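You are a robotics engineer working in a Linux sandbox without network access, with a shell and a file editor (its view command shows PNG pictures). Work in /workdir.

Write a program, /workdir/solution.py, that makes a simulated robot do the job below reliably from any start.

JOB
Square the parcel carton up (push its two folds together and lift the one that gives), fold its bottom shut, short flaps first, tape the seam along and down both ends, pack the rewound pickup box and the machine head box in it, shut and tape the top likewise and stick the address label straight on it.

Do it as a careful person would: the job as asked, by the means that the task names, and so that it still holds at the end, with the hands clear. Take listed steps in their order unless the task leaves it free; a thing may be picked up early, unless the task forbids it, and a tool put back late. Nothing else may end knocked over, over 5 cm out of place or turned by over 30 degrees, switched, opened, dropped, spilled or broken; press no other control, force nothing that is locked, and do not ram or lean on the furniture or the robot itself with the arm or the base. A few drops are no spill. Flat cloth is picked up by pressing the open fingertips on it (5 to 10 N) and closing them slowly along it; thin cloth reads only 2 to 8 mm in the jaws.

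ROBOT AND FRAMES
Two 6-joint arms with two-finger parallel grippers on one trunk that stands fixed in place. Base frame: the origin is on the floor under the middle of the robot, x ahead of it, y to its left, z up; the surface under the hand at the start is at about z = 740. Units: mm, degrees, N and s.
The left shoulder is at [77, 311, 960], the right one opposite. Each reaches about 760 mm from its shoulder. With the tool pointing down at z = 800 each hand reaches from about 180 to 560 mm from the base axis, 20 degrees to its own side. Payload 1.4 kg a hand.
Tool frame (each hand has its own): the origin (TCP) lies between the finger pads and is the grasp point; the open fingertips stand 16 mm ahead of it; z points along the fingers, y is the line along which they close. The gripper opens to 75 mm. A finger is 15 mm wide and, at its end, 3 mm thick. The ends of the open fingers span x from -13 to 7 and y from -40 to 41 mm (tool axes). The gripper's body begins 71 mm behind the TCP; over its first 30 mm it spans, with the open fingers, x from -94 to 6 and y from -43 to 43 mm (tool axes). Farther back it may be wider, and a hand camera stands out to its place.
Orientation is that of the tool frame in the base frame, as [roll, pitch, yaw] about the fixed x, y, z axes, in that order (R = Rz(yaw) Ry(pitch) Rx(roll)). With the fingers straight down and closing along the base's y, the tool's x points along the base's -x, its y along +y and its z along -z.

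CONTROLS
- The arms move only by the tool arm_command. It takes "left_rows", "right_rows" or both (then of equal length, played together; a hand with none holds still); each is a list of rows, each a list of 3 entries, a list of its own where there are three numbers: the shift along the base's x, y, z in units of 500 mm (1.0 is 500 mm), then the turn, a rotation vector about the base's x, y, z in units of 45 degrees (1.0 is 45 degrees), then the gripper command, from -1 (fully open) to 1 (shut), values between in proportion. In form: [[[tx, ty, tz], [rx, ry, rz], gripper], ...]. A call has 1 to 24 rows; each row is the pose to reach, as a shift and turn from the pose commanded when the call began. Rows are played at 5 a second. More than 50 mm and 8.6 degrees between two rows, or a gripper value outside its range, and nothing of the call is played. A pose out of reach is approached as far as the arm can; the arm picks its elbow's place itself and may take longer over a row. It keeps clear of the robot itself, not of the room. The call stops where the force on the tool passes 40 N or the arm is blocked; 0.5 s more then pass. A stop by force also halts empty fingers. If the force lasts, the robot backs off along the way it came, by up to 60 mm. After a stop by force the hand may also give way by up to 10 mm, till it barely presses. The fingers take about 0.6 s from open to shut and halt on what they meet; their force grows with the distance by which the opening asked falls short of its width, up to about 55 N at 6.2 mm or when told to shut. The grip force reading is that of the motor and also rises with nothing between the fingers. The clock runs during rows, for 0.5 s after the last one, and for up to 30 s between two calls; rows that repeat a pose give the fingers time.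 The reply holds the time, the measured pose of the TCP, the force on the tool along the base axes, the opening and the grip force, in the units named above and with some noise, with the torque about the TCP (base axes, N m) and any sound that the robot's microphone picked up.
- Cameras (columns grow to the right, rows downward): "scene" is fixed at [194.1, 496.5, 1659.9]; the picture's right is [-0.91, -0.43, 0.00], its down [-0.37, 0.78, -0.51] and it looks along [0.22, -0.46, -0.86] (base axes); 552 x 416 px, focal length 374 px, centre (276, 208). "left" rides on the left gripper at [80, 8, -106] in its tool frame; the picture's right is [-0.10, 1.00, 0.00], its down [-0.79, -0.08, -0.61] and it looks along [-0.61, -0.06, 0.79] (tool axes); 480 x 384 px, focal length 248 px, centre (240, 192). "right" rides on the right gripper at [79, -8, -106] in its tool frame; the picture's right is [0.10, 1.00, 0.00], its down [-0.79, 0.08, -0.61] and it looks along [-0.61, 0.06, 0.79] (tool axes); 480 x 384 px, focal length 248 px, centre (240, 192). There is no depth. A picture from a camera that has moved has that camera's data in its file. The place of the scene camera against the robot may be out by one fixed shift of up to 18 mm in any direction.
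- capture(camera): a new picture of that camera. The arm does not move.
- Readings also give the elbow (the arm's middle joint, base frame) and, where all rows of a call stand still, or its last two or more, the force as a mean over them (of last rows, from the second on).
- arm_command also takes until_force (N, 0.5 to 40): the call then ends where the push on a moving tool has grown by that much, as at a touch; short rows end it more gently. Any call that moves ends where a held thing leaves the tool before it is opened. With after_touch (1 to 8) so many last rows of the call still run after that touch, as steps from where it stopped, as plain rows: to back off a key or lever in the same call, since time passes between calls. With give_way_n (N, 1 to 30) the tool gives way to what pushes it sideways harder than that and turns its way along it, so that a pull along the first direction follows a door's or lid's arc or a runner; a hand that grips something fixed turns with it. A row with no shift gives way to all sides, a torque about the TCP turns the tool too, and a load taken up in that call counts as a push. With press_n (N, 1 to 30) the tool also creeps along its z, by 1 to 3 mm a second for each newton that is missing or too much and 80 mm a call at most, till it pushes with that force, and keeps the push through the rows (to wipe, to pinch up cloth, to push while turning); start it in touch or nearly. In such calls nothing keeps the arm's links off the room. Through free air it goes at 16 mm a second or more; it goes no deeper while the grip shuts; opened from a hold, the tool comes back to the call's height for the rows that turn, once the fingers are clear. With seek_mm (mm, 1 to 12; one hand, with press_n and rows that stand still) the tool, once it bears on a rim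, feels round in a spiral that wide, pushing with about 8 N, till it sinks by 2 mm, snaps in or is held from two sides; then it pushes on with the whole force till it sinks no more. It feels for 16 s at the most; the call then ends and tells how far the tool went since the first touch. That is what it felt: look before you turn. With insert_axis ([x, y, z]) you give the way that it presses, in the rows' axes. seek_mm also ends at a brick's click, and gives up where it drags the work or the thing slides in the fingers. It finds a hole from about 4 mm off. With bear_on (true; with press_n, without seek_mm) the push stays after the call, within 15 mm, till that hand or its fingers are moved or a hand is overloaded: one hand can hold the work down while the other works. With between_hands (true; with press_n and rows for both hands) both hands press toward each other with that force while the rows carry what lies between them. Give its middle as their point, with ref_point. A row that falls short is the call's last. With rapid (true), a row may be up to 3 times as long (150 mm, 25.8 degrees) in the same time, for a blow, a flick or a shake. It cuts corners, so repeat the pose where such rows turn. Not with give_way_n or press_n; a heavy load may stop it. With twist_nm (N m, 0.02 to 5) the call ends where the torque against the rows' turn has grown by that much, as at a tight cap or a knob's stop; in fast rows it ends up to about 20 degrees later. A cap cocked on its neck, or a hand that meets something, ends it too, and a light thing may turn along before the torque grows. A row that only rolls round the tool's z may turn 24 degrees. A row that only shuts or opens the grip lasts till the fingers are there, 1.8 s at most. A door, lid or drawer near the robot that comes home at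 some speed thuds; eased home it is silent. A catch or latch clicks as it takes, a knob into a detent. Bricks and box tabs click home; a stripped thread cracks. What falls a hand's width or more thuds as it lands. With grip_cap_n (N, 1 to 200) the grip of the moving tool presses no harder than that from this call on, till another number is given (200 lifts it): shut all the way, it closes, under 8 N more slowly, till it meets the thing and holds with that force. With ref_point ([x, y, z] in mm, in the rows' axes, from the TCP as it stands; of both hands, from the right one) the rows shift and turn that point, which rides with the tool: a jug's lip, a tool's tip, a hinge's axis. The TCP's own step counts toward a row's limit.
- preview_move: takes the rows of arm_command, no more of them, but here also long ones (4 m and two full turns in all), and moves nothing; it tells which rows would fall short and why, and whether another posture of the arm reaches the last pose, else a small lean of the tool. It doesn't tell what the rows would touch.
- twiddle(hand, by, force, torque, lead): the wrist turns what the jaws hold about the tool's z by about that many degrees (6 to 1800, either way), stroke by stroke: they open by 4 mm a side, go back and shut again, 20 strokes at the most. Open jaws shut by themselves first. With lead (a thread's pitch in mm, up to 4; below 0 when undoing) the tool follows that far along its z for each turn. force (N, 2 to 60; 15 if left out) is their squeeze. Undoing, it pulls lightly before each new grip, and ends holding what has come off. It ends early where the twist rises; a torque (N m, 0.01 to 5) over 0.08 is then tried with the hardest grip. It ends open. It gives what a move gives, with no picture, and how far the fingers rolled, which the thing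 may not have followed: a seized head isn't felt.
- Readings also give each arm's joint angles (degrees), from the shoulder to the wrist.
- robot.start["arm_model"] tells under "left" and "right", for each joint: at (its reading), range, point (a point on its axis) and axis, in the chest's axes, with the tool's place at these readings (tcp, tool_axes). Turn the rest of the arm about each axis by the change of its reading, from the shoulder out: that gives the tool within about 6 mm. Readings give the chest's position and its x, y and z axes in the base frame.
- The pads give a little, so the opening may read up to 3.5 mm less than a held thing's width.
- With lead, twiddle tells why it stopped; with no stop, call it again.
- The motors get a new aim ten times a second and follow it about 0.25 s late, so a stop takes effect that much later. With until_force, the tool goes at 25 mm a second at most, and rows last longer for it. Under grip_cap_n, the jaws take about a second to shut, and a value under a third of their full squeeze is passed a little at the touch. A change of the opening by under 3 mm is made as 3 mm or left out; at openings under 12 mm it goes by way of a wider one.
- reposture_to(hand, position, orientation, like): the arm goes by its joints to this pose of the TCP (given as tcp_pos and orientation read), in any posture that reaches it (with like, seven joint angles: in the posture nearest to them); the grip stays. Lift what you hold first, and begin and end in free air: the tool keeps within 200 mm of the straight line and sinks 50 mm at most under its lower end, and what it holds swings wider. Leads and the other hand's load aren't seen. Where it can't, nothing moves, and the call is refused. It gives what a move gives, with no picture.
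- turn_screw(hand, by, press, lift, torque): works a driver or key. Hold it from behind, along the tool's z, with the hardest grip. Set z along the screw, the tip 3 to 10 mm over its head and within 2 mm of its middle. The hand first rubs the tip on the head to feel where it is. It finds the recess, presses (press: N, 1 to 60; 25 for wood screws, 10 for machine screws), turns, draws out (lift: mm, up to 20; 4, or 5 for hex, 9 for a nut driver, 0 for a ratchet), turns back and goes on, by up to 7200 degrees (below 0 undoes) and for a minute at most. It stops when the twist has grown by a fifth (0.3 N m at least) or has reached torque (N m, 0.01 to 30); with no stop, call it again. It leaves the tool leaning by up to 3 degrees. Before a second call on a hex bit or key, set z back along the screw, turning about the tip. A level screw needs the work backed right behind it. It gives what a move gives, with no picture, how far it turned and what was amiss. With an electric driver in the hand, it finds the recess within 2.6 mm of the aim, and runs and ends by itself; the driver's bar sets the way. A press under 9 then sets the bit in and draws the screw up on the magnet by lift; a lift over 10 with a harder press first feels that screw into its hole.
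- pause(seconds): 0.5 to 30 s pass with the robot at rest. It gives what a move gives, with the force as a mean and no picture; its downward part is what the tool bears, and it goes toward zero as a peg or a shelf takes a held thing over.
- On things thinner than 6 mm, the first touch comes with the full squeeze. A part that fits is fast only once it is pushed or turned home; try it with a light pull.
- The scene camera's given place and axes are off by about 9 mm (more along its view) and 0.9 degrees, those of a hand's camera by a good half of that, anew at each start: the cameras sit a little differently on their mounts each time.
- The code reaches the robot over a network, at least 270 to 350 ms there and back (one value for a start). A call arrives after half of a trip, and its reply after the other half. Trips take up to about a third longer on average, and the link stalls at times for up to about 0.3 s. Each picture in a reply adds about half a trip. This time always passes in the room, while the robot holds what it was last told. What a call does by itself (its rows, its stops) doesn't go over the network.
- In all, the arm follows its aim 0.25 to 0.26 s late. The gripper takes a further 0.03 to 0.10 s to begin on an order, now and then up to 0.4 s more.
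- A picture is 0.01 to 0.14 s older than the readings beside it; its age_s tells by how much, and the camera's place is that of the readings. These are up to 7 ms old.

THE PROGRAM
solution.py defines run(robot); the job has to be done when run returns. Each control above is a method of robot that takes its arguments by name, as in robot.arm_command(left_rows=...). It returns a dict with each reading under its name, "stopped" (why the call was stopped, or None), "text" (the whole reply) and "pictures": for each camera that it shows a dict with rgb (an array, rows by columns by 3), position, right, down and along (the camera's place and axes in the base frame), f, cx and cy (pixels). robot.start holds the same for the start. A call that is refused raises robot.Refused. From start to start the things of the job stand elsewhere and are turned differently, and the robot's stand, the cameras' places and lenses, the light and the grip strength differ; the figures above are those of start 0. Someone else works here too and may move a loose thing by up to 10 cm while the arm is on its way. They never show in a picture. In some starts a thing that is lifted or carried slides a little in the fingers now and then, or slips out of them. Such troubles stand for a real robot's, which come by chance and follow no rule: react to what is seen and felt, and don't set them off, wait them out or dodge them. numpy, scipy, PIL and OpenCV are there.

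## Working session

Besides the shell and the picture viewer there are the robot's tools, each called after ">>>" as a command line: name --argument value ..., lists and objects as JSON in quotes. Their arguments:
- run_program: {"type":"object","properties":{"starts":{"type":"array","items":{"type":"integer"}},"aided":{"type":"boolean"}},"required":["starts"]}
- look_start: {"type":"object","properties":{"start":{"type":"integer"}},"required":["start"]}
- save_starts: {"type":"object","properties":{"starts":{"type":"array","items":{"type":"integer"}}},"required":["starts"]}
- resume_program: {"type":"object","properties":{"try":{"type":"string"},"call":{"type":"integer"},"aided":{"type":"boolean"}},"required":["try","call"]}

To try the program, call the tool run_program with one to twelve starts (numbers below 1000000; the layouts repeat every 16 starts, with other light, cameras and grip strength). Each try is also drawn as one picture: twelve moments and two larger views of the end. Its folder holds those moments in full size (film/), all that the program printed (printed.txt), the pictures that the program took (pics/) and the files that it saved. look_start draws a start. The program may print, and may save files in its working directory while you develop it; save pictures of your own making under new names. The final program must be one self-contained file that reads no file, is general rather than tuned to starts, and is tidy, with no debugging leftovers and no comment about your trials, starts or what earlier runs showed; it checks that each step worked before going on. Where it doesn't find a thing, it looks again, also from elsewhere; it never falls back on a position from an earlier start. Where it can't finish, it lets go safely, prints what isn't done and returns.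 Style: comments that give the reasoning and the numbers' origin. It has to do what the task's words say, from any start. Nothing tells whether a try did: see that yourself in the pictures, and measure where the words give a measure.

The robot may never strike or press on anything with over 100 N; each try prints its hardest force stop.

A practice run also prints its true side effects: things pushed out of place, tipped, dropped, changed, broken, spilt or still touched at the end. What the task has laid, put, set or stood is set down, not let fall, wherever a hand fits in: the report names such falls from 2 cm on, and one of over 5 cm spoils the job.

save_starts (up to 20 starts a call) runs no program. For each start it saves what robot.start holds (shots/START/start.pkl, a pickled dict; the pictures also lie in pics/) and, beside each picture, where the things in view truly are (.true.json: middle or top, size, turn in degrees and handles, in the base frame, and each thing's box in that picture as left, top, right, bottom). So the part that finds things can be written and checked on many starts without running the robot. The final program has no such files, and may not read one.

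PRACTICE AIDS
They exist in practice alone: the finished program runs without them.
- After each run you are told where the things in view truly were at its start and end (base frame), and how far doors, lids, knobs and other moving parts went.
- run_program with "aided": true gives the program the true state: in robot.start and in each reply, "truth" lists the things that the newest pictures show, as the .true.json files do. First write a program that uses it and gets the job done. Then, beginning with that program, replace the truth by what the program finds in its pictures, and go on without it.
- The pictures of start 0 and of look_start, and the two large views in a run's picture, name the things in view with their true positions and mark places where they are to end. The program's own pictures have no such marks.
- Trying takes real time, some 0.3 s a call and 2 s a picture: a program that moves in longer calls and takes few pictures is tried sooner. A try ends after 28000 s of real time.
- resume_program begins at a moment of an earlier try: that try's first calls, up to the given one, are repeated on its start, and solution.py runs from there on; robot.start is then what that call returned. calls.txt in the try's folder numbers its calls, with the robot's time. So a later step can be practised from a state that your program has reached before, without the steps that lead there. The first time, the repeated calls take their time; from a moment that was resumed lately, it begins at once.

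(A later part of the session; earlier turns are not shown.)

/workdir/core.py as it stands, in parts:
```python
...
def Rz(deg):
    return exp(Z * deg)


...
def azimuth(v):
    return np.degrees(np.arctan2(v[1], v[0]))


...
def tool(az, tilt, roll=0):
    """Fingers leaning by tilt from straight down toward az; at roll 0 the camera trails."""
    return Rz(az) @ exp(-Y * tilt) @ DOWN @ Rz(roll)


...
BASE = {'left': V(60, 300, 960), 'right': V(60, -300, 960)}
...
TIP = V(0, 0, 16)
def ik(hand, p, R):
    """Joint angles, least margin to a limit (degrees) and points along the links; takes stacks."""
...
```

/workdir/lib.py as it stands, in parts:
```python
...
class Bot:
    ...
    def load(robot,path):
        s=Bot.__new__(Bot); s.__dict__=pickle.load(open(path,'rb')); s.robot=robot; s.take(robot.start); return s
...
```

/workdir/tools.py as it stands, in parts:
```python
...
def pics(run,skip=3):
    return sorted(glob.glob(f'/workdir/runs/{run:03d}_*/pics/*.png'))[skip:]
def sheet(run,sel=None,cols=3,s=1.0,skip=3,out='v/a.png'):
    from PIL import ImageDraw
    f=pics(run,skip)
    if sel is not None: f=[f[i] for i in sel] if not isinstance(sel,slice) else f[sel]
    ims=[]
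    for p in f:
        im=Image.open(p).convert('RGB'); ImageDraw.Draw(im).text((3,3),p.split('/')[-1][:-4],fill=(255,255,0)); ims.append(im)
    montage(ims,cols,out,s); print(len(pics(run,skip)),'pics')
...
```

>>> resume_program --try "runs/055_start3" --call 242 --aided true

```text
start 3: the program ran to its end; ended at 515 s after 37 calls; force stops 0; side effects: none; picture: runs/060_start3/film.png
truly, at the start (base frame, mm): parcel carton middle [375.0, -42.0, 742.0], turned -99.0 degrees; rewound pickup box middle [441.0, 300.0, 772.0], turned 10.0 degrees; parcel carton inside top [331.0, -35.0, 818.0], turned -99.0 degrees; machine head box middle [458.0, 211.0, 769.0], turned 10.0 degrees; address label middle [602.0, 283.0, 827.0], turned -80.0 degrees; parcel carton front bottom flap middle [288.0, -28.0, 742.0], turned to 0.0 degrees (shut 90.0, open 0.0); parcel carton left bottom flap middle [297.0, 6.0, 748.0], turned to 0.0 degrees (shut 90.0, open 0.0); parcel carton left wall middle [381.0, -7.0, 748.0], turned to 2.0 degrees (shut 90.0, open 0.0); parcel carton back bottom flap middle [264.0, -176.0, 751.0], turned to 0.0 degrees (shut 90.0, open 0.0); parcel carton back wall middle [352.0, -190.0, 751.0], turned to 178.0 degrees (shut 90.0, open 0.0); parcel carton front top flap middle [463.0, -56.0, 742.0], turned to 0.0 degrees (shut 90.0, open 0.0); parcel carton left top flap middle [465.0, -20.0, 748.0], turned to 0.0 degrees (shut 90.0, open 0.0); parcel carton back top flap middle [439.0, -204.0, 751.0], turned to 0.0 degrees (shut 90.0, open 0.0); olive work board middle [536.0, 271.0, 746.0], turned -80.0 degrees; label feeder middle [628.0, 288.0, 789.0], turned -80.0 degrees; red tape gun middle [434.0, -450.0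, 769.0], turned -22.0 degrees
truly, at the end (base frame, mm): parcel carton middle [306.0, -222.0, 866.0], turned -89.0 degrees; rewound pickup box middle [442.0, 300.0, 772.0], turned 10.0 degrees; parcel carton inside top [382.0, -220.0, 911.0], turned -89.0 degrees; machine head box middle [458.0, 211.0, 769.0], turned 10.0 degrees; address label middle [351.0, -220.0, 920.0], turned 3.0 degrees; parcel carton left bottom flap middle [381.0, -148.0, 913.0], turned to 89.6 degrees (shut 90.0, open 0.0); parcel carton left wall middle [381.0, -110.0, 866.0], turned to 89.1 degrees (shut 90.0, open 0.0); parcel carton front bottom flap middle [344.0, -221.0, 918.0], turned to 89.1 degrees (shut 90.0, open 0.0); parcel carton back bottom flap middle [421.0, -222.0, 918.0], turned to 89.4 degrees (shut 90.0, open 0.0); parcel carton right bottom flap middle [384.0, -295.0, 913.0], turned to 89.7 degrees (shut 90.0, open 0.0); parcel carton right wall middle [385.0, -333.0, 866.0], turned to 89.1 degrees (shut 90.0, open 0.0); parcel carton back wall middle [459.0, -221.0, 866.0], turned to 90.9 degrees (shut 90.0, open 0.0); parcel carton left top flap middle [381.0, -110.0, 782.0], turned to 0.5 degrees (shut 90.0, open 0.0); parcel carton front top flap middle [306.0, -222.0, 778.0], turned to 0.5 degrees (shut 90.0, open 0.0); red tape gun middle [352.0, -470.0, 769.0], turned 48.0 degrees; carton leaflet middle [738.0, -174.0, 873.0], turned -94.0 degrees
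truly, parts that move: parcel carton front bottom flap turns from 90 (shut) to 0 (open) degrees: 0 at the start, 0 to 89.3 on the way, 89.1 at the end; parcel carton left bottom flap turns from 90 (shut) to 0 (open) degrees: 0 at the start, 0 to 89.7 on the way, 89.6 at the end; parcel carton left wall turns from 90 (shut) to 0 (open) degrees: 2 at the start, 2 to 89.1 on the way, 89.1 at the end; parcel carton back bottom flap turns from 90 (shut) to 0 (open) degrees: 0 at the start, 0 to 89.6 on the way, 89.4 at the end; parcel carton back wall turns from 90 (shut) to 0 (open) degrees: 178 at the start, 90.9 to 178 on the way, 90.9 at the end; parcel carton front top flap turns from 90 (shut) to 0 (open) degrees: 0 at the start, 0 to 1.3 on the way, 0.5 at the end; parcel carton left top flap turns from 90 (shut) to 0 (open) degrees: 0 at the start, 0 to 0.5 on the way, 0.5 at the end; parcel carton back top flap turns from 90 (shut) to 0 (open) degrees: 0 at the start, -0.3 to 0 on the way, -0.3 at the end
at [543.3 271.9 832.8] [ 2.   0.6 -1.2] 29.6 [602.0, 283.0, 827.0] -80.0 0 [826.0, 828.0]
shut [545.9 272.1 842.8] [ 3.6  0.7 -2.9] 0.2 [603.0, 283.0, 833.0] -80.0 0 [827.0, 838.0]
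peel [537.8 271.3 849.5] [-1.7 -1.   0. ] 0.2 [595.0, 284.0, 836.0] -80.0 6 [827.0, 844.0]
peel [525.  267.8 859.3] [-0.4 -0.2  0.1] 0.2 [582.0, 280.0, 841.0] -81.0 14 [827.0, 854.0]
peel [515.6 266.3 874.1] [-1.1 -0.4  0.3] 0.2 [570.0, 278.0, 848.0] -81.0 23 [827.0, 870.0]
held [486.  261.5 964.1] [-1.7 -0.6  0.4] 0.2 [534.0, 273.0, 930.0] -81.0 35 [899.0, 960.0]
== saved held call 259
view right 23.0 78.0
over [ 347.7 -167.2  999.5] [ 0.4 -2.1 -0.4] 0.2 [352.0, -185.0, 953.0] 6.0 90 [919.0, 986.0]
== saved over call 265
45 [ 350.2 -171.5  986.4] [ 0.2 -1.7 -1.8] 0.2 [355.0, -189.0, 947.0] 6.0 86 [919.0, 975.0]
25 [ 351.1 -175.   983.5] [ 0.3 -1.4 -4.1] 0.2 [355.0, -191.0, 946.0] 5.0 79 [919.0, 974.0]
6 [ 351.9 -181.1  979.5] [ 0.5  0.5 -5.7] 0.2 [356.0, -195.0, 945.0] 5.0 68 [919.0, 971.0]
open [ 349.1 -176.3  954.6] [ 0.2  0.6 -2.6] 14.6 [351.0, -191.0, 940.0] 5.0 80 [919.0, 960.0]
out [ 347.  -153.4  948.6] [ 0.4  2.7 -2. ] 14.0 [349.0, -182.0, 938.0] 3.0 102 [919.0, 958.0]
away [ 346.2 -113.8  989.8] [-0.1 -0.6 -0.3] 14.4 [351.0, -220.0, 920.0] 3.0 1 [919.0, 921.0]
== saved laid call 279
```

```bash
cd /workdir; python3 -c "
from tools import *
f=pics(60,0); print([x.split('/')[-1][:-4] for x in f])
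sheet(60,[2,3,6,7,9,10,13,14,15,16,17,18],4,0.75,skip=0)"
```

```text
['302_right', '304_scene', '308_left', '310_left', '312_left', '314_left', '316_left', '318_left', '319_scene', '324_left', '325_right', '327_right', '329_right', '331_right', '334_right', '335_left', '337_right', '339_right', '340_scene']
19 pics
```

View /workdir/v/a.png

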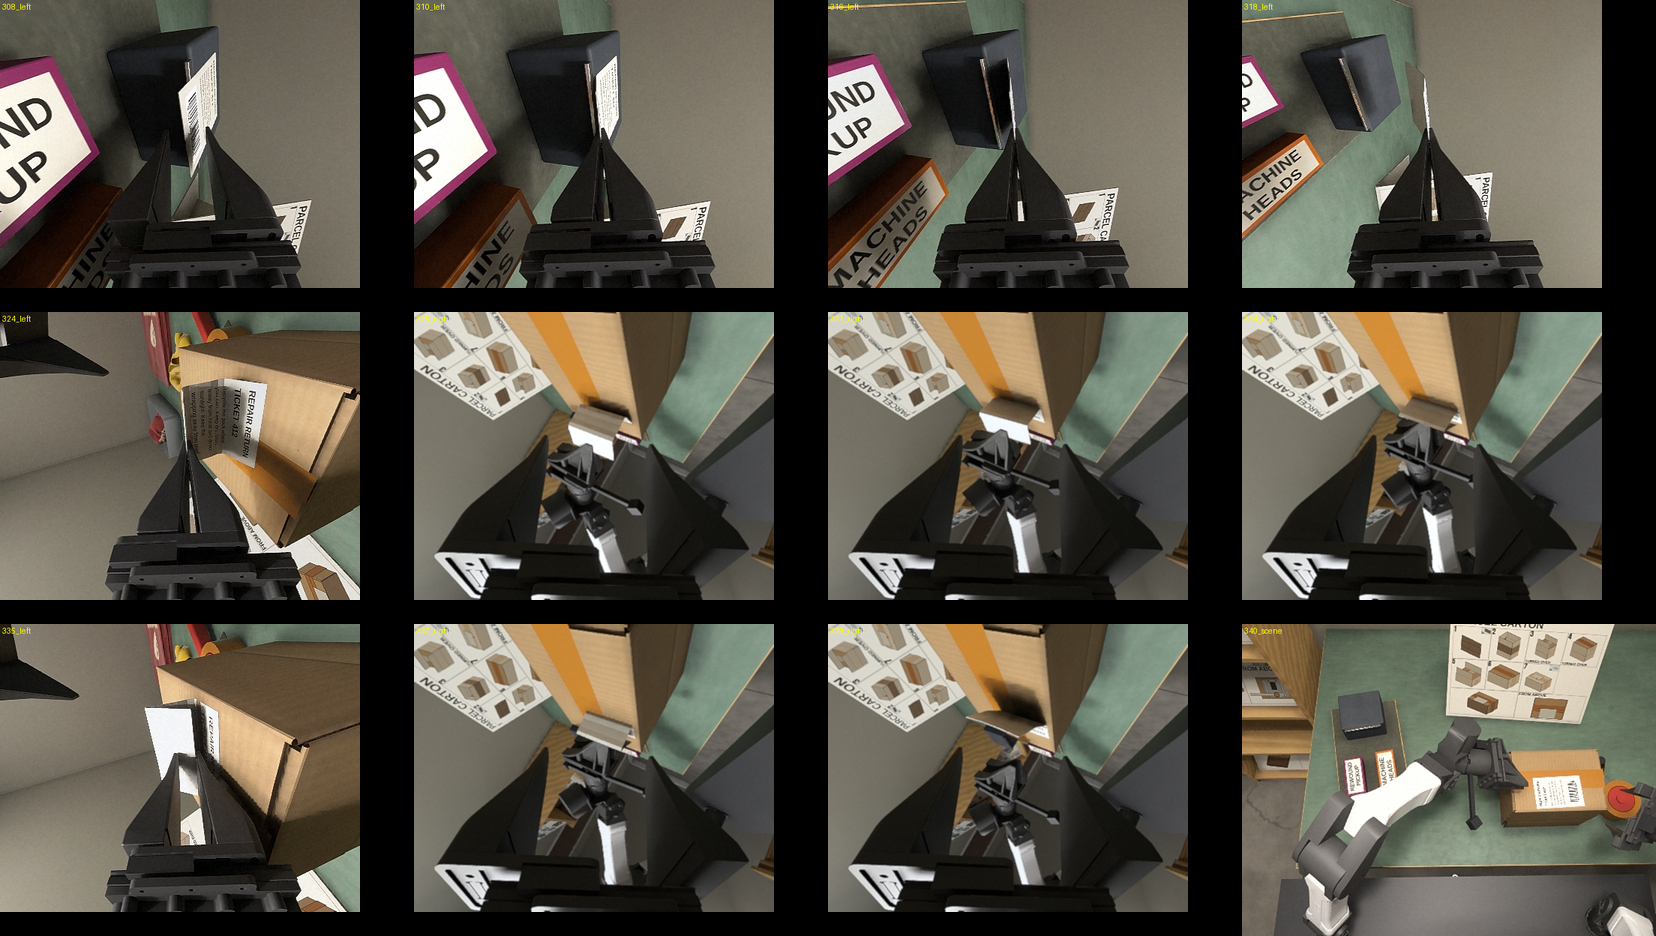

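```bash
cd /workdir
cat runs/012_start3/printed.txt | cut -c1-170 | head -30; cat runs/013_start3/printed.txt | cut -c1-170 | head -14; echo; cut -c1-170 runs/007_start3/printed.txt | tail -14; cat runs/025_start3/solution.py; cut -c1-150 runs/025_start3/printed.txt;  cut -c1-150 runs/030_start3/printed.txt | head -8
```

```text
  STOP stopped in row 5 (left hand): the force on the tool changed by as much as w
  STOP stopped in row 5 (right hand): the force on the tool changed by as much as 
0 [-0.2 18.5 10.6] [ -4.7 -16.1   6.5] [0. 6.] 2.0 751.0 [332.0, -35.0, 819.0]
== saved pushed call 18
0 [ 1.4 18.  10. ] [ -3.7 -14.6   3.4] [0.3 6.1] 2.0 751.0 [332.0, -35.0, 819.0]
1 [-4.3 17.6  8.2] [ -3.6 -15.4   2.6] [0.2 6.3] 2.0 751.0 [332.0, -35.0, 819.0]
2 [-0.3 16.3  8.2] [ -1.  -15.5  -1.2] [0.5 7.4] 2.0 751.0 [332.0, -35.0, 819.0]
3 [ 1.4 15.8  6.9] [ -2.  -15.8  -0.4] [0.7 8.2] 2.1 752.0 [333.0, -36.0, 819.0]
4 [-1.2 16.9  6.1] [  0.5 -18.4  -1.7] [ 0.8 10. ] 2.7 754.0 [333.0, -36.0, 819.0]
5 [ 0.6 15.5  4.6] [ -4.1 -14.3  -0.7] [ 1.1 13.2] 4.0 757.0 [334.0, -36.0, 819.0]
6 [ 0.3 16.6  6.9] [  0.6 -16.9  -0.8] [ 1.  18.5] 6.3 763.0 [335.0, -37.0, 819.0]
7 [-0.4 15.5  4.1] [ -1.5 -17.2   0.9] [ 1.2 21.9] 7.9 766.0 [337.0, -37.0, 819.0]
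8 [-0.1 15.7  5.5] [ -0.5 -16.    0.4] [ 1.2 26.5] 9.7 771.0 [337.0, -37.0, 819.0]
9 [ 0.1 15.7  4. ] [ -1.6 -17.3   1.7] [ 1.3 30.8] 11.3 775.0 [337.0, -38.0, 819.0]
10 [-0.7 16.7  3.9] [ -2.  -16.4   1.5] [ 1.2 34.8] 12.9 779.0 [337.0, -37.0, 819.0]
11 [-1.6 15.8  3.7] [ -2.  -16.8   2.2] [ 1.3 42.8] 16.1 787.0 [337.0, -38.0, 819.0]
#31 t40 l p [392.8  68.3 761.2] err [  8.   50.9 -23.5] [11.2 -0.2  4.2] F [-1.6 15.8  3.7] op 0.0 q [ 20  45 104  18  57  24]
#31 t40 r p [ 355.3 -298.1  797.5] err [ 12.1 -54.9 -26.9] [-14.6  -4.4   1.1] F [ -2.  -16.8   2.2] op 0.0 q [-17  34 114  39  55 -10]
== saved open call 31
#32 t43 l p [393.7  70.9 761.1] err [ 3.5 19.7 -7.9] [ 4.2 -0.1  1.4] F [ 2.4  6.  -0.5] op 0.0 q [ 20  45 104  18  58  24]
#32 t43 r p [ 358.7 -270.   853.5] err [  4.4 -19.6  -8.2] [-4.8 -1.6 -0.3] F [ 0.8 -8.6  2.9] op 0.0 q [-13  24 113  45  54  -4]
    backB=-0 backT=0 backW=139 frontB=1 frontT=0 leftB=-0 leftT=0 leftW=41 rightB=0 [381.0, -42.0, 742.0] -96.0 0
#33 t46 l p [393.5  72.5 760.3] err [ 1.4  9.2 -3.1] [ 2.  -0.1  0.5] F [-2.   2.4  2.2] op 0.0 q [ 20  44 104  18  58  24]
#33 t46 r p [ 366.9 -204.8  896.9] err [ 2.8 -6.9  3.3] [-1.  -0.4 -0.8] F [-0.3 -3.8  4.4] op 0.0 q [ -2  18 111  46  54  11]
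    backB=-0 backT=0 backW=106 frontB=1 frontT=0 leftB=-0 leftT=0 leftW=74 rightB=0 [381.0, -43.0, 743.0] -96.0 1
#34 t49 l p [393.5  72.5 760.3] err [ 1.4  9.2 -3.1] [ 2.  -0.1  0.5] F [-1.2  3.1  2.1] op 0.0 q [ 20  44 104  18  58  24]
#34 t49 r p [ 373.1 -146.9  902.8] err [ 3.3 -2.6  3.9] [ 0.6 -1.1 -0.2] F [-0.4 -1.4  1.7] op 0.0 q [  8  17 111  39  54  21]
    backB=-0 backT=0 backW=83 frontB=1 frontT=0 leftB=-0 leftT=0 leftW=97 rightB=0 [381.0, -43.0, 743.0] -96.0 1
== saved sq call 35
#36 t52 r p [ 363.2 -213.2  897.7] err [ 0.8  0.7 -1.2] [ 0.4 -0.8  0.1] F [-2.7  1.3 -0.7] op 0.0 q [ -3  18 112  47  53   7]
    backB=-0 backT=0 backW=109 frontB=1 frontT=0 leftB=-0 leftT=0 leftW=71 rightB=0 rightT=-0 rightW=71 [381.0, -43.0, 742.0] -96.0 0
#37 t54 r p [ 370.6 -143.9  903.9] err [0.8 0.4 5. ] [ 0.8 -0.5 -0.1] F [-1.3 -3.4  1.9] op 0.0 q [  8  17 111  39  54  22]
#38 t57 l p [393.5  72.4 760.3] err [ 1.4  9.1 -3.1] [ 1.9 -0.   0.5] F [-0.6  2.4  0.1] op 0.0 q [ 20  44 104  18  58  24]

== saved sq call 24
#25 t33 r p [ 330.9 -275.   865.7] err [12.1 16.2 -0.9] [ 5.4 -2.1 -2.1] F [2.6 1.  0.7] op 0.0 q [  2  10 120  44  88  13]
    backB=0 backT=0 backW=178 frontB=-0 frontT=0 leftB=0 leftT=0 leftW=2 [377.0, 2.0, 742.0] -103.0 0
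#27 t35 r p [ 335.2 -235.   868.5] err [10.1 16.7  1.9] [ 6.  -2.6 -1.9] F [-1.4 -0.3  0.2] op 0.0 q [  9  10 119  44  88  20]
#28 t39 r p [374.6 -86.4 883.5] err [10.6 15.1  0.4] [ 6.1 -2.5 -1.9] F [-2.6 -1.7 -0.8] op 0.0 q [30 27 92 54 90 41]
    backB=0 backT=0 backW=178 frontB=-0 frontT=0 leftB=0 leftT=0 leftW=2 [377.0, 2.0, 742.0] -103.0 0
#30 t42 r p [ 361.7 -165.1  882.7] err [10.2 15.4 -0.4] [ 5.3 -2.2 -2.1] F [ 5.   1.5 -0.1] op 0.0 q [ 20  18 105  50  90  31]
    backB=0 backT=0 backW=178 frontB=-0 frontT=0 leftB=0 leftT=0 leftW=2 [377.0, 2.0, 742.0] -103.0 0
#32 t46 r p [374.9 -86.  883.9] err [10.9 15.5  0.8] [ 6.1 -2.6 -1.9] F [-2.8 -3.  -0.8] op 0.0 q [30 27 92 54 90 41]
#33 t48 r p [381.7 -41.2 866.2] err [10.3 13.6  2.3] [ 5.9 -2.2 -1.9] F [-5.5 -2.7 -0.4] op 0.0 q [35 35 84 54 91 46]
    backB=0 backT=0 backW=178 frontB=-0 frontT=0 leftB=0 leftT=0 leftW=2 [377.0, 1.0, 742.0] -103.0 0
#35 t52 r p [ 364.7 -148.1  873.1] err [10.5 15.4 -0.8] [ 5.3 -2.2 -2.2] F [1.8 0.3 0.2] op 0.0 q [ 22  21 104  49  90  34]
    backB=0 backT=0 backW=178 frontB=0 frontT=0 leftB=0 leftT=0 leftW=2 [377.0, 1.0, 742.0] -103.0 0
    backB=0 backT=0 backW=178 frontB=0 frontT=0 leftB=0 leftT=0 leftW=2 [377.0, 1.0, 742.0] -103.0 0
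import sys; sys.path.insert(0,'/workdir')
from ex import *
def run(robot):
    b=Dev.restore(robot,'/workdir/runs/013_start3/state_end.pkl')
    b.move_both([Way(b.want['left'].p+V(0,60,120))],[Way(b.pose('right')[0]+V(0,-20,100))]); b.cap('scene'); b.ang()
    c,yaw,C=carton(b); c0=c+C[:,0]*13
    P=tip_path(c0,yaw,V(345,-150,0),-90,30,-15,-1); p,R=P[0]
    hop(b,{'right':(p-R[:,2]*70,R)},lift=60,opening=75); b.cap('right')
    b.move('right',Way(p),step=15); b.cap('scene'); b.grip('right',0); b.cap('scene'); b.ang(); b.save('pinch')
    for k in(1,7,13):
        b.move('right',*[Way(*x) for x in P[k:k+6]],step=15); b.cap('scene'); b.ang()
    b.save('stood')
    b.grip('right',50); b.cap('scene'); b.ang()
#47 t84 l [390. 125. 879.] e [-2.1  1.7 -4.6] [0.5 0.6 0.2] F [0.1 0.5 1.5] op 0.0 m 44.0
#47 t84 r [ 368. -184. 1006.] e [2.6 2.8 0.4] [1.  0.4 0.2] F [-0.  -1.3  0.2] op 0.0 m 20.0
    bB=-0 bT=0 bW=100 fB=1 fT=0 lB=-0 lT=0 lW=80 rB=0 rT=-0 rW=80 [370.0, -100.0, 742.0] -98.0 0
#50 t92 r [ 208. -110.  949.] e [-1.9 -1.2 -0.8] [-0.   0.   0.1] F [ 3.2  0.8 -1.3] op 75.0 m 28.0
#52 t95 r [271. -99. 916.] e [ 0.6  0.6 -0.3] [ 0.2 -0.2  0.1] F [-2.  -0.5  0.5] op 75.0 m 25.0
#54 t97 r [ 273. -103.  922.] e [ 2.9 -3.5  5.2] [-0.6 -2.5 -1.3] F [-2.2  0.5 -2. ] op 2.8 m 25.0
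    bB=-23 bT=0 bW=108 fB=1 fT=2 lB=-0 lT=0 lW=72 rB=0 rT=-0 rW=72 [377.0, -94.0, 744.0] -103.0 2
== saved pinch call 55
#56 t101 r [ 320. -121. 1002.] e [2.9 0.6 2.6] [ 0.8 -1.3 -0.6] F [-1.6 -0.1  0. ] op 2.6 m 49.0
    bB=-16 bT=0 bW=109 fB=1 fT=3 lB=-0 lT=0 lW=71 rB=0 rT=-0 rW=71 [333.0, -86.0, 804.0] -98.0 31
#58 t103 r [ 380. -138. 1027.] e [10.6  3.8  7.3] [ 1.4 -3.1 -0.5] F [-1.7 -0.5 -0.8] op 2.6 m 31.0
    bB=-15 bT=0 bW=110 fB=1 fT=3 lB=-0 lT=0 lW=70 rB=0 rT=-0 rW=70 [330.0, -97.0, 836.0] -94.0 50
#60 t106 r [ 460. -148. 1010.] e [41.2  1.7 37.5] [  2.1 -13.4  -0.5] F [ -3.2   1.4 -10.1] op 2.6 m 14.0
    bB=-2 bT=0 bW=113 fB=1 fT=3 lB=-0 lT=-2 lW=67 rB=0 rT=0 rW=67 [364.0, -102.0, 855.0] -92.0 71
== saved stood call 61
#62 t108 r [ 421. -154.  973.] e [ 2.6 -3.7  0. ] [-0.4 -1.1  0.1] F [-0.8  0.5  0.2] op 50.4 m 14.0
    bB=-7 bT=0 bW=113 fB=1 fT=3 lB=-0 lT=-1 lW=67 rB=0 rT=0 rW=67 [341.0, -100.0, 843.0] -93.0 55
    bB=-23 bT=0 bW=49 fB=1 fT=3 lB=-0 lT=1 lW=131 rB=0 rT=-0 rW=131 [378.0, -93.0, 746.0] -103.0 4
    bB=-23 bT=0 bW=85 fB=1 fT=3 lB=-0 lT=1 lW=95 rB=0 rT=-0 rW=95 [375.0, -92.0, 745.0] -102.0 4
    bB=-6 bT=0 bW=94 fB=1 fT=3 lB=-0 lT=1 lW=86 rB=0 rT=-0 rW=86 [301.0, -147.0, 862.0] -91.0 77
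    bB=4 bT=0 bW=93 fB=1 fT=3 lB=-0 lT=1 lW=87 rB=0 rT=-0 rW=87 [316.0, -148.0, 865.0] -91.0 86
  UNREACHABLE right 1 2 [ 22.  31.  52.  91.  14. -67.] -3.0
    bB=-1 bT=0 bW=95 fB=1 fT=3 lB=-0 lT=1 lW=85 rB=0 rT=-0 rW=85 [311.0, -150.0, 866.0] -88.0 90
== saved free call 68
left R (-75, 30, 15) margin 25.0 clear 8.0
```

```bash
cd /workdir; cat > lay.py <<'EOF'
import json,glob
from core import *
EDGE=[273,213,200,193,253,257,177,263,357,373,200,243,193,367,257,283]
def layout(k):
    T={}
    for f in glob.glob(f'/workdir/shots/{k}/pics/*.true.json'):
        j=json.load(open(f))
        for t in j['things']: T[t['name']]=t
    return T
def flat(k):
    t=layout(k)['parcel carton inside']; C=Rz(t['yaw']); c=np.array(t['top'])+C[:,1]*44.5; c[2]=740
    return c,C
if __name__=='__main__':
    G=[(az,t,r) for az in range(-60,100,10) for t in range(20,66,5) for r in range(-120,121,30)]
    for k in range(16):
        c,C=flat(k); u,w=C[:,0],C[:,1]; yaw=azimuth(u); s=f'{k:2d} {c[:2].round()} {yaw:.0f}'
        for h,p,a0,sg in('left',c-113*u-20*w,yaw,1),('right',c+263*u-20*w,yaw+180,-1):
            R=np.array([tool(a0+sg*a,t,r) for a,t,r in G]); m=ik(h,p+Z*3-R@TIP,R)[1]
            ok=[g for g,x in zip(G,m) if x>8]
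            s+=f' | {h} r={np.linalg.norm((p-BASE[h])[:2]):.0f} '+' '.join(f"t{t}:{min([g[0] for g in ok if g[1]==t and g[0]>=0],default=None)}" for t in (25,35,45,55,65))
        print(s)
EOF
python3 lay.py
```

```text
 0 [ 520. -142.] -108 | left r=578 t25:20 t35:10 t45:10 t55:10 t65:10 | right r=370 t25:0 t35:0 t45:0 t55:0 t65:0
 1 [ 400. -219.] -83 | left r=511 t25:0 t35:0 t45:0 t55:0 t65:0 | right r=397 t25:0 t35:0 t45:20 t55:30 t65:40
 2 [ 431. -222.] -125 | left r=592 t25:30 t35:20 t45:20 t55:20 t65:20 | right r=240 t25:0 t35:0 t45:0 t55:0 t65:0
 3 [375. -42.] -99 | left r=387 t25:0 t35:0 t45:0 t55:0 t65:0 | right r=254 t25:0 t35:0 t45:0 t55:0 t65:0
 4 [458. -96.] -78 | left r=458 t25:0 t35:0 t45:0 t55:0 t65:0 | right r=436 t25:0 t35:0 t45:10 t55:20 t65:20
 5 [ 462. -134.] -86 | left r=494 t25:0 t35:0 t45:0 t55:0 t65:0 | right r=413 t25:0 t35:0 t45:0 t55:10 t65:20
 6 [381. -53.] -95 | left r=392 t25:0 t35:0 t45:0 t55:0 t65:0 | right r=279 t25:0 t35:0 t45:0 t55:0 t65:0
 7 [463. -60.] -76 | left r=439 t25:0 t35:0 t45:0 t55:0 t65:0 | right r=448 t25:0 t35:0 t45:10 t55:20 t65:20
 8 [ 553. -251.] -112 | left r=678 t25:None t35:None t45:40 t55:30 t65:20 | right r=420 t25:0 t35:0 t45:0 t55:0 t65:10
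 9 [ 550. -177.] -94 | left r=600 t25:10 t35:10 t45:0 t55:0 t65:0 | right r=473 t25:0 t35:10 t45:20 t55:20 t65:30
10 [404. -72.] -86 | left r=410 t25:0 t35:0 t45:0 t55:0 t65:0 | right r=345 t25:0 t35:0 t45:0 t55:0 t65:10
11 [ 462. -127.] -110 | left r=526 t25:0 t35:0 t45:0 t55:0 t65:0 | right r=301 t25:0 t35:0 t45:0 t55:0 t65:0
12 [ 388. -240.] -90 | left r=526 t25:0 t35:0 t45:0 t55:0 t65:0 | right r=368 t25:0 t35:0 t45:10 t55:20 t65:30
13 [492. -21.] -90 | left r=462 t25:0 t35:0 t45:0 t55:0 t65:0 | right r=413 t25:0 t35:0 t45:0 t55:0 t65:0
14 [ 409. -158.] -106 | left r=499 t25:0 t35:0 t45:0 t55:0 t65:0 | right r=278 t25:0 t35:0 t45:0 t55:0 t65:0
15 [468. -90.] -68 | left r=454 t25:0 t35:0 t45:0 t55:0 t65:0 | right r=490 t25:20 t35:20 t45:30 t55:30 t65:40
```

```bash
cd /workdir; for r in 034 035; do cat runs/${r}_start3/solution.py | tail -n +4; cut -c1-150 runs/${r}_start3/printed.txt; done; for r in 038 039 047; do echo $r; cut -c1-160 runs/${r}_start3/printed.txt | head -16; done
```

```text
    b=Dev.restore(robot,'/workdir/runs/030_start3/state_free.pkl'); b.verbose=False; h='right'
    c,C=standing(b); yaw=azimuth(C[:,0]); CB=[Box(c,C,(230,160,253))]
    R=lean(0,8)@tool(yaw+180,-15)
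    cam(b,h,c,C,'a+',R,CB); b.save('one')
    c,C=standing(b); R=tool(yaw+180,0); th=b.truth['parcel carton right bottom flap']['now']
    deep(b,h,c,C,'a+',R,th,150)
    c,C=standing(b); th=b.truth['parcel carton right bottom flap']['now']
    deep(b,h,c,C,'a+',R,th,150,20); b.call('pause',seconds=10); say(b,h); b.save('two')
30 e[ 3.5 -6.9  8.9] F[-0.3  0.2 -6.2]    fT=3 lW=85 rB=24 [312, -149, 866] -88.0 90
55 e[ 3.6 -1.5  2. ] F[-0.5 -0.1 -4.1]    bB=-4 lW=85 rB=54 [312, -143, 866] -88.0 90
90 e[-2.5 -9.2  7.1] F[ 0.9  0.6 -7.7]    bB=-5 lW=85 rB=59 [312, -118, 866] -88.0 90
up e[ 1.7 -1.6 -2.9] F[-1.   1.3  1.7]    bB=-5 lW=81 rB=30 [312, -100, 866] -88.0 90
== saved one call 77
90 e[ 2.9  3.5 -0.3] F[-0.3 -0.9 -3.2]    bB=-5 lW=87 rB=90 [321, -105, 866] -92.0 90
120 e[ 1.8  2.7 -4.3] F[-0.4 -0.8 -2.4]    bB=-5 lW=88 rB=118 [321, -105, 866] -92.0 90
150 e[-6.9 -9.5 -9. ] F[-0.  -0.6  0.2]    bB=-5 lW=87 rB=66 [313, -152, 866] -89.0 90
  UNREACHABLE right 19 20 [ 26.  22.  69.  89.   0. -66.] -1.0
up e[ 7.3  2.6 -1.3] F[-0.4  0.   0.5]    bB=-5 lW=87 rB=66 [313, -152, 866] -89.0 90
90 e[ 1.   0.1 -4.1] F[-0.3 -0.  -1.4]    bB=-5 lW=88 rB=93 [313, -153, 866] -89.0 90
120 e[-0.5  1.4 -3.1] F[ 0.1 -0.7 -3.1]    bB=-5 lW=88 rB=119 [313, -153, 866] -89.0 90
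150 e[-7.  -9.3 -7. ] F[-0.1 -0.5 -0.5]    bB=-5 lW=87 rB=69 [311, -201, 866] -88.0 90
wait e[ -7.7 -10.1  -8. ] F[-0.1 -0.3  0.1]    bB=-5 lW=87 rB=69 [311, -201, 866] -88.0 90
up e[ 2.1 -0.9 -1.6] F[-0.4  0.3  1. ]    bB=-5 lW=87 rB=69 [311, -201, 866] -88.0 90
 e[ 2.4 -1.  -1.3] F[-0.4  0.3  0.8]    bB=-5 lW=87 rB=69 [311, -201, 866] -88.0 90
== saved two call 97
    b=Dev.restore(robot,'/workdir/runs/034_start3/state_two.pkl'); b.verbose=False; h='right'
    c,C=standing(b); yaw=azimuth(C[:,0]); CB=[Box(c,C,(230,160,253))]
    cam(b,h,c,C,'a-',lean(0,6)@tool(yaw+18,-20),CB)
    c,C=standing(b); th=b.truth['parcel carton left bottom flap']['now']
    deep(b,h,c,C,'a-',lean(0,6)@tool(yaw+18,-8),th,125); b.save('short')
    c,C=standing(b); yaw=azimuth(C[:,0]); CB=[Box(c,C,(230,160,253))]
    cam(b,h,c,C,'w-',tool(yaw+90,-15),CB,P=6); b.save('long')
30 e[ 0.5 10.4  8.7] F[ 0.1 -1.1 -5.1]    bB=-5 lB=18 lW=87 rB=68 [311, -201, 866] -88.0 90
55 e[-2.4  0.3  4.4] F[ 0.4  1.4 -5.7]    bB=-5 lB=53 lW=87 rB=68 [311, -201, 866] -88.0 90
up e[-0.7  0.3 -0.1] F[ 0.1 -0.4 -0. ]    bB=-5 lB=25 lW=87 rB=68 [311, -201, 866] -88.0 90
90 e[-2.1 -2.2 -1.8] F[ 0.3  0.8 -3.2]    bB=-5 lB=89 lW=87 rB=68 [311, -196, 866] -88.0 90
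125 e[-2.1 -3.2 -2. ] F[ 0.3  1.5 -4.4]    bB=-5 lB=120 lW=87 rB=78 [311, -196, 866] -88.0 90
up e[-0.2  0.5  0.7] F[ 0.   0.  -0.2]    bB=-5 lB=64 lW=87 rB=68 [311, -191, 866] -89.0 90
== saved short call 111
  UNREACHABLE right 19 20 [19. 17. 82. 95.  5. 17.] -7.0
  UNREACHABLE right 0 11 [19. 16. 84. 94.  5. 17.] -6.0
30 e[-8.2 17.1 29. ] F[ -3.8  -1.7 -23.3]    bB=-5 lB=64 lW=87 rB=68 [310, -192, 866] -88.0 90
  UNREACHABLE right 0 6 [17. 26. 78. 91.  4. 15.] -3.0
55 e[-14.1  17.3  46. ] F[ -5.8  -1.  -30.4]    bB=-5 bT=6 fB=7 fT=-6 lB=64 lW=90 rB=68 [319, -191, 866] -88.0 90
  UNREACHABLE right 4 5 [17. 24. 72. 98.  4. 16.] -10.0
up e[19.7 16.2 -4.1] F[ 2.5 -1.2 -3.5]    bB=-5 bT=5 fB=6 lB=64 lW=90 rB=68 [324, -194, 866] -89.0 90
== saved long call 118
038
95 e[-0.1  0.6 -3.1] F[-0.3 -0.5 -1.3]    bB=-5 lB=64 lW=88 rB=95 [318, -190, 866] -89.0 90
after 20 s at 95 e[-0.2  1.5 -3.6] F[-0.5 -0.   1.7]    bB=-5 lB=64 lW=87 rB=68 [318, -190, 866] -89.0 90
110 e[-1.1 -2.6 -2.3] F[-0.3 -0.6 -2. ]    bB=-5 lB=64 lW=87 rB=109 [318, -190, 866] -89.0 90
120 e[-1.2 -2.3 -0.9] F[-0.3 -1.1 -2.5]    bB=-5 lB=64 lW=87 rB=117 [318, -190, 866] -89.0 90
130 e[-1.3 -2.6 -1.6] F[-0.3 -1.5 -1.7]    bB=-5 lB=64 lW=87 rB=127 [318, -190, 866] -89.0 90
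140 e[ 0.7 -3.  -0.8] F[-0.5 -1.9 -1.4]    bB=-5 lB=64 lW=87 rB=137 [318, -190, 866] -89.0 90
150 e[ 0.1 -3.3  0.5] F[-0.  -2.4 -1.8]    bB=-5 lB=64 lW=87 rB=146 [318, -190, 866] -89.0 90
up e[ 0.8  0.7 -5.1] F[-1.1  0.3  2.8]    bB=-5 lB=64 lW=87 rB=83 [318, -190, 866] -89.0 90
later e[ 1.4  0.9 -4.5] F[-1.   0.3  2.5]    bB=-5 lB=64 lW=87 rB=83 [318, -190, 866] -89.0 90
== saved ob call 139
039
pinched e[-0.3  0.9  1.3] F[-0.  -0.4 -0.3]    bB=-3 lB=64 lW=87 rB=68 [313, -190, 866] -89.0 90
sole e[ 2.3 -1.6 -3.4] F[-0.2  0.9 -2.3]    lB=96 lW=87 rB=104 [313, -191, 866] -89.0 90
== saved sole call 120
20 [-0.2 -0.1  0.7] e[2.  0.3 1.4] F[ 0.4 -0.5 -3. ]    bB=20 lB=96 lW=88 rB=104 [313, -191, 866] -89.0 90
42 [-0.7 -0.3  1. ] e[ 3.6 -0.3  4.3] F[-0.5  0.3 -2.8]    bB=42 lB=96 lW=88 rB=104 [313, -191, 866] -89.0 90
left e[ 3.4 -0.4  4.1] F[-0.6  0.4 -2.8]    bB=42 lB=84 lW=87 rB=88 [313, -190, 866] -89.0 90
92 [-7.3 -2.9 -0.9] e[-1.3 -3.  47.7] F[-0.4  1.3 -6.2]    bB=72 fB=-20 fT=-56 lB=88 lT=-3 lW=87 rB=89 [334, -196, 854] -91.0 67
== saved far call 128
45 e[ 3.2 -1.3 -2.6] F[-0.4 -0.   0.1]    bB=72 fB=-21 fT=-57 lB=88 lT=-4 lW=87 rB=89 [334, -197, 854] -91.0 67
90 e[-21.2  -8.  -22.1] F[ 0.3  0.2 -0.5]    bB=72 fB=-21 fT=-57 lB=88 lT=-4 lW=87 rB=89 [334, -197, 854] -91.0 67
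== saved near call 134
047
L [-0.7 -1.7  4. ] [-2.9 -1.2 -3.1] R (8, 3) e[ 1.7 -1.2 -0.3] F[0.7 0.1 0.8]    bB=45 fB=6 lB=84 lW=88 rB=88 [313, -190, 866] -89.0 90
L [-1.5 -2.   4.2] [-4.2 -1.7 -3.2] R (18, 4.5) e[ 0.8 -1.4  0.4] F[ 3.4  0.8 -1.3]    bB=46 fB=14 lB=85 lW=88 rB=88 [313, -191, 866] -89.0 90
L [-1.1 -1.6  4.2] [-3.8 -1.6 -3.3] R (30, 4.5) e[ 1.  -2.8  1.1] F[ 3.5  0.8 -2.5]    bB=46 fB=25 lB=86 lW=89 rB=88 [313, -192, 866] -89.0 90
L [-0.5 -1.   3.9] [-3.  -1.5 -3.5] R (45, 4.5) e[ 2.7 -3.4  0.9] F[ 2.1  1.1 -2.8]    bB=46 fB=40 lB=86 lW=89 rB=87 [313, -193, 866] -90.0 90
L [ 0.3 -0.7  3.8] [-1.5 -1.1 -3.4] R (68, 5) e[ 3.2 -3.5  2. ] F[ 1.3  0.9 -4.9]    bB=46 fB=62 lB=88 lW=90 rB=88 [313, -193, 866] -90.0 90
L [1.4 0.3 4. ] [ 1.  -1.2 -3.7] R (90, 10) e[ 3.1 -2.2 -3.3] F[-1.6  0.4 -7.3]    bB=46 fB=90 lB=90 lW=89 rB=90 [313, -193, 866] -90.0 90
== saved near call 139
let go e[ 0.3 -1.7 -1.3] F[-0.9  1.3  0.9]    bB=25 fB=90 lB=90 lW=89 rB=90 [312, -193, 866] -90.0 90
90 e[22.  -5.9 29.7] F[-1.5 -1.2 -8.7]    bB=60 fB=90 lB=90 lW=89 rB=90 [311, -193, 866] -90.0 90
== saved both call 148
straddle e[ 8.  -3.2  9.2] F[-0.8 -0.  -8.5]    bB=90 bT=-4 fB=90 fT=6 lB=90 lW=89 rB=90 [305, -193, 866] -90.0 90
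alone e[ 8.4 -3.   9.4] F[-0.8 -0.1 -8.6]    bB=90 bT=-4 fB=90 fT=5 lB=90 lW=89 rB=90 [306, -193, 866] -90.0 90
== saved shut call 154
{'name': 'red tape gun', 'centre': [361.0, -453.0, 769.0], 'size': [307.0, 125.0, 58.0], 'yaw': 48.0, 'tilt': 0, 'foot_top_z': [740.0, 798.0], 'handles': [[312.
[-52.8  37.9 112.8  33.2  19.6  78.5]
[-196.4   34.    -2.9] [-197.    34.5    0. ]
```

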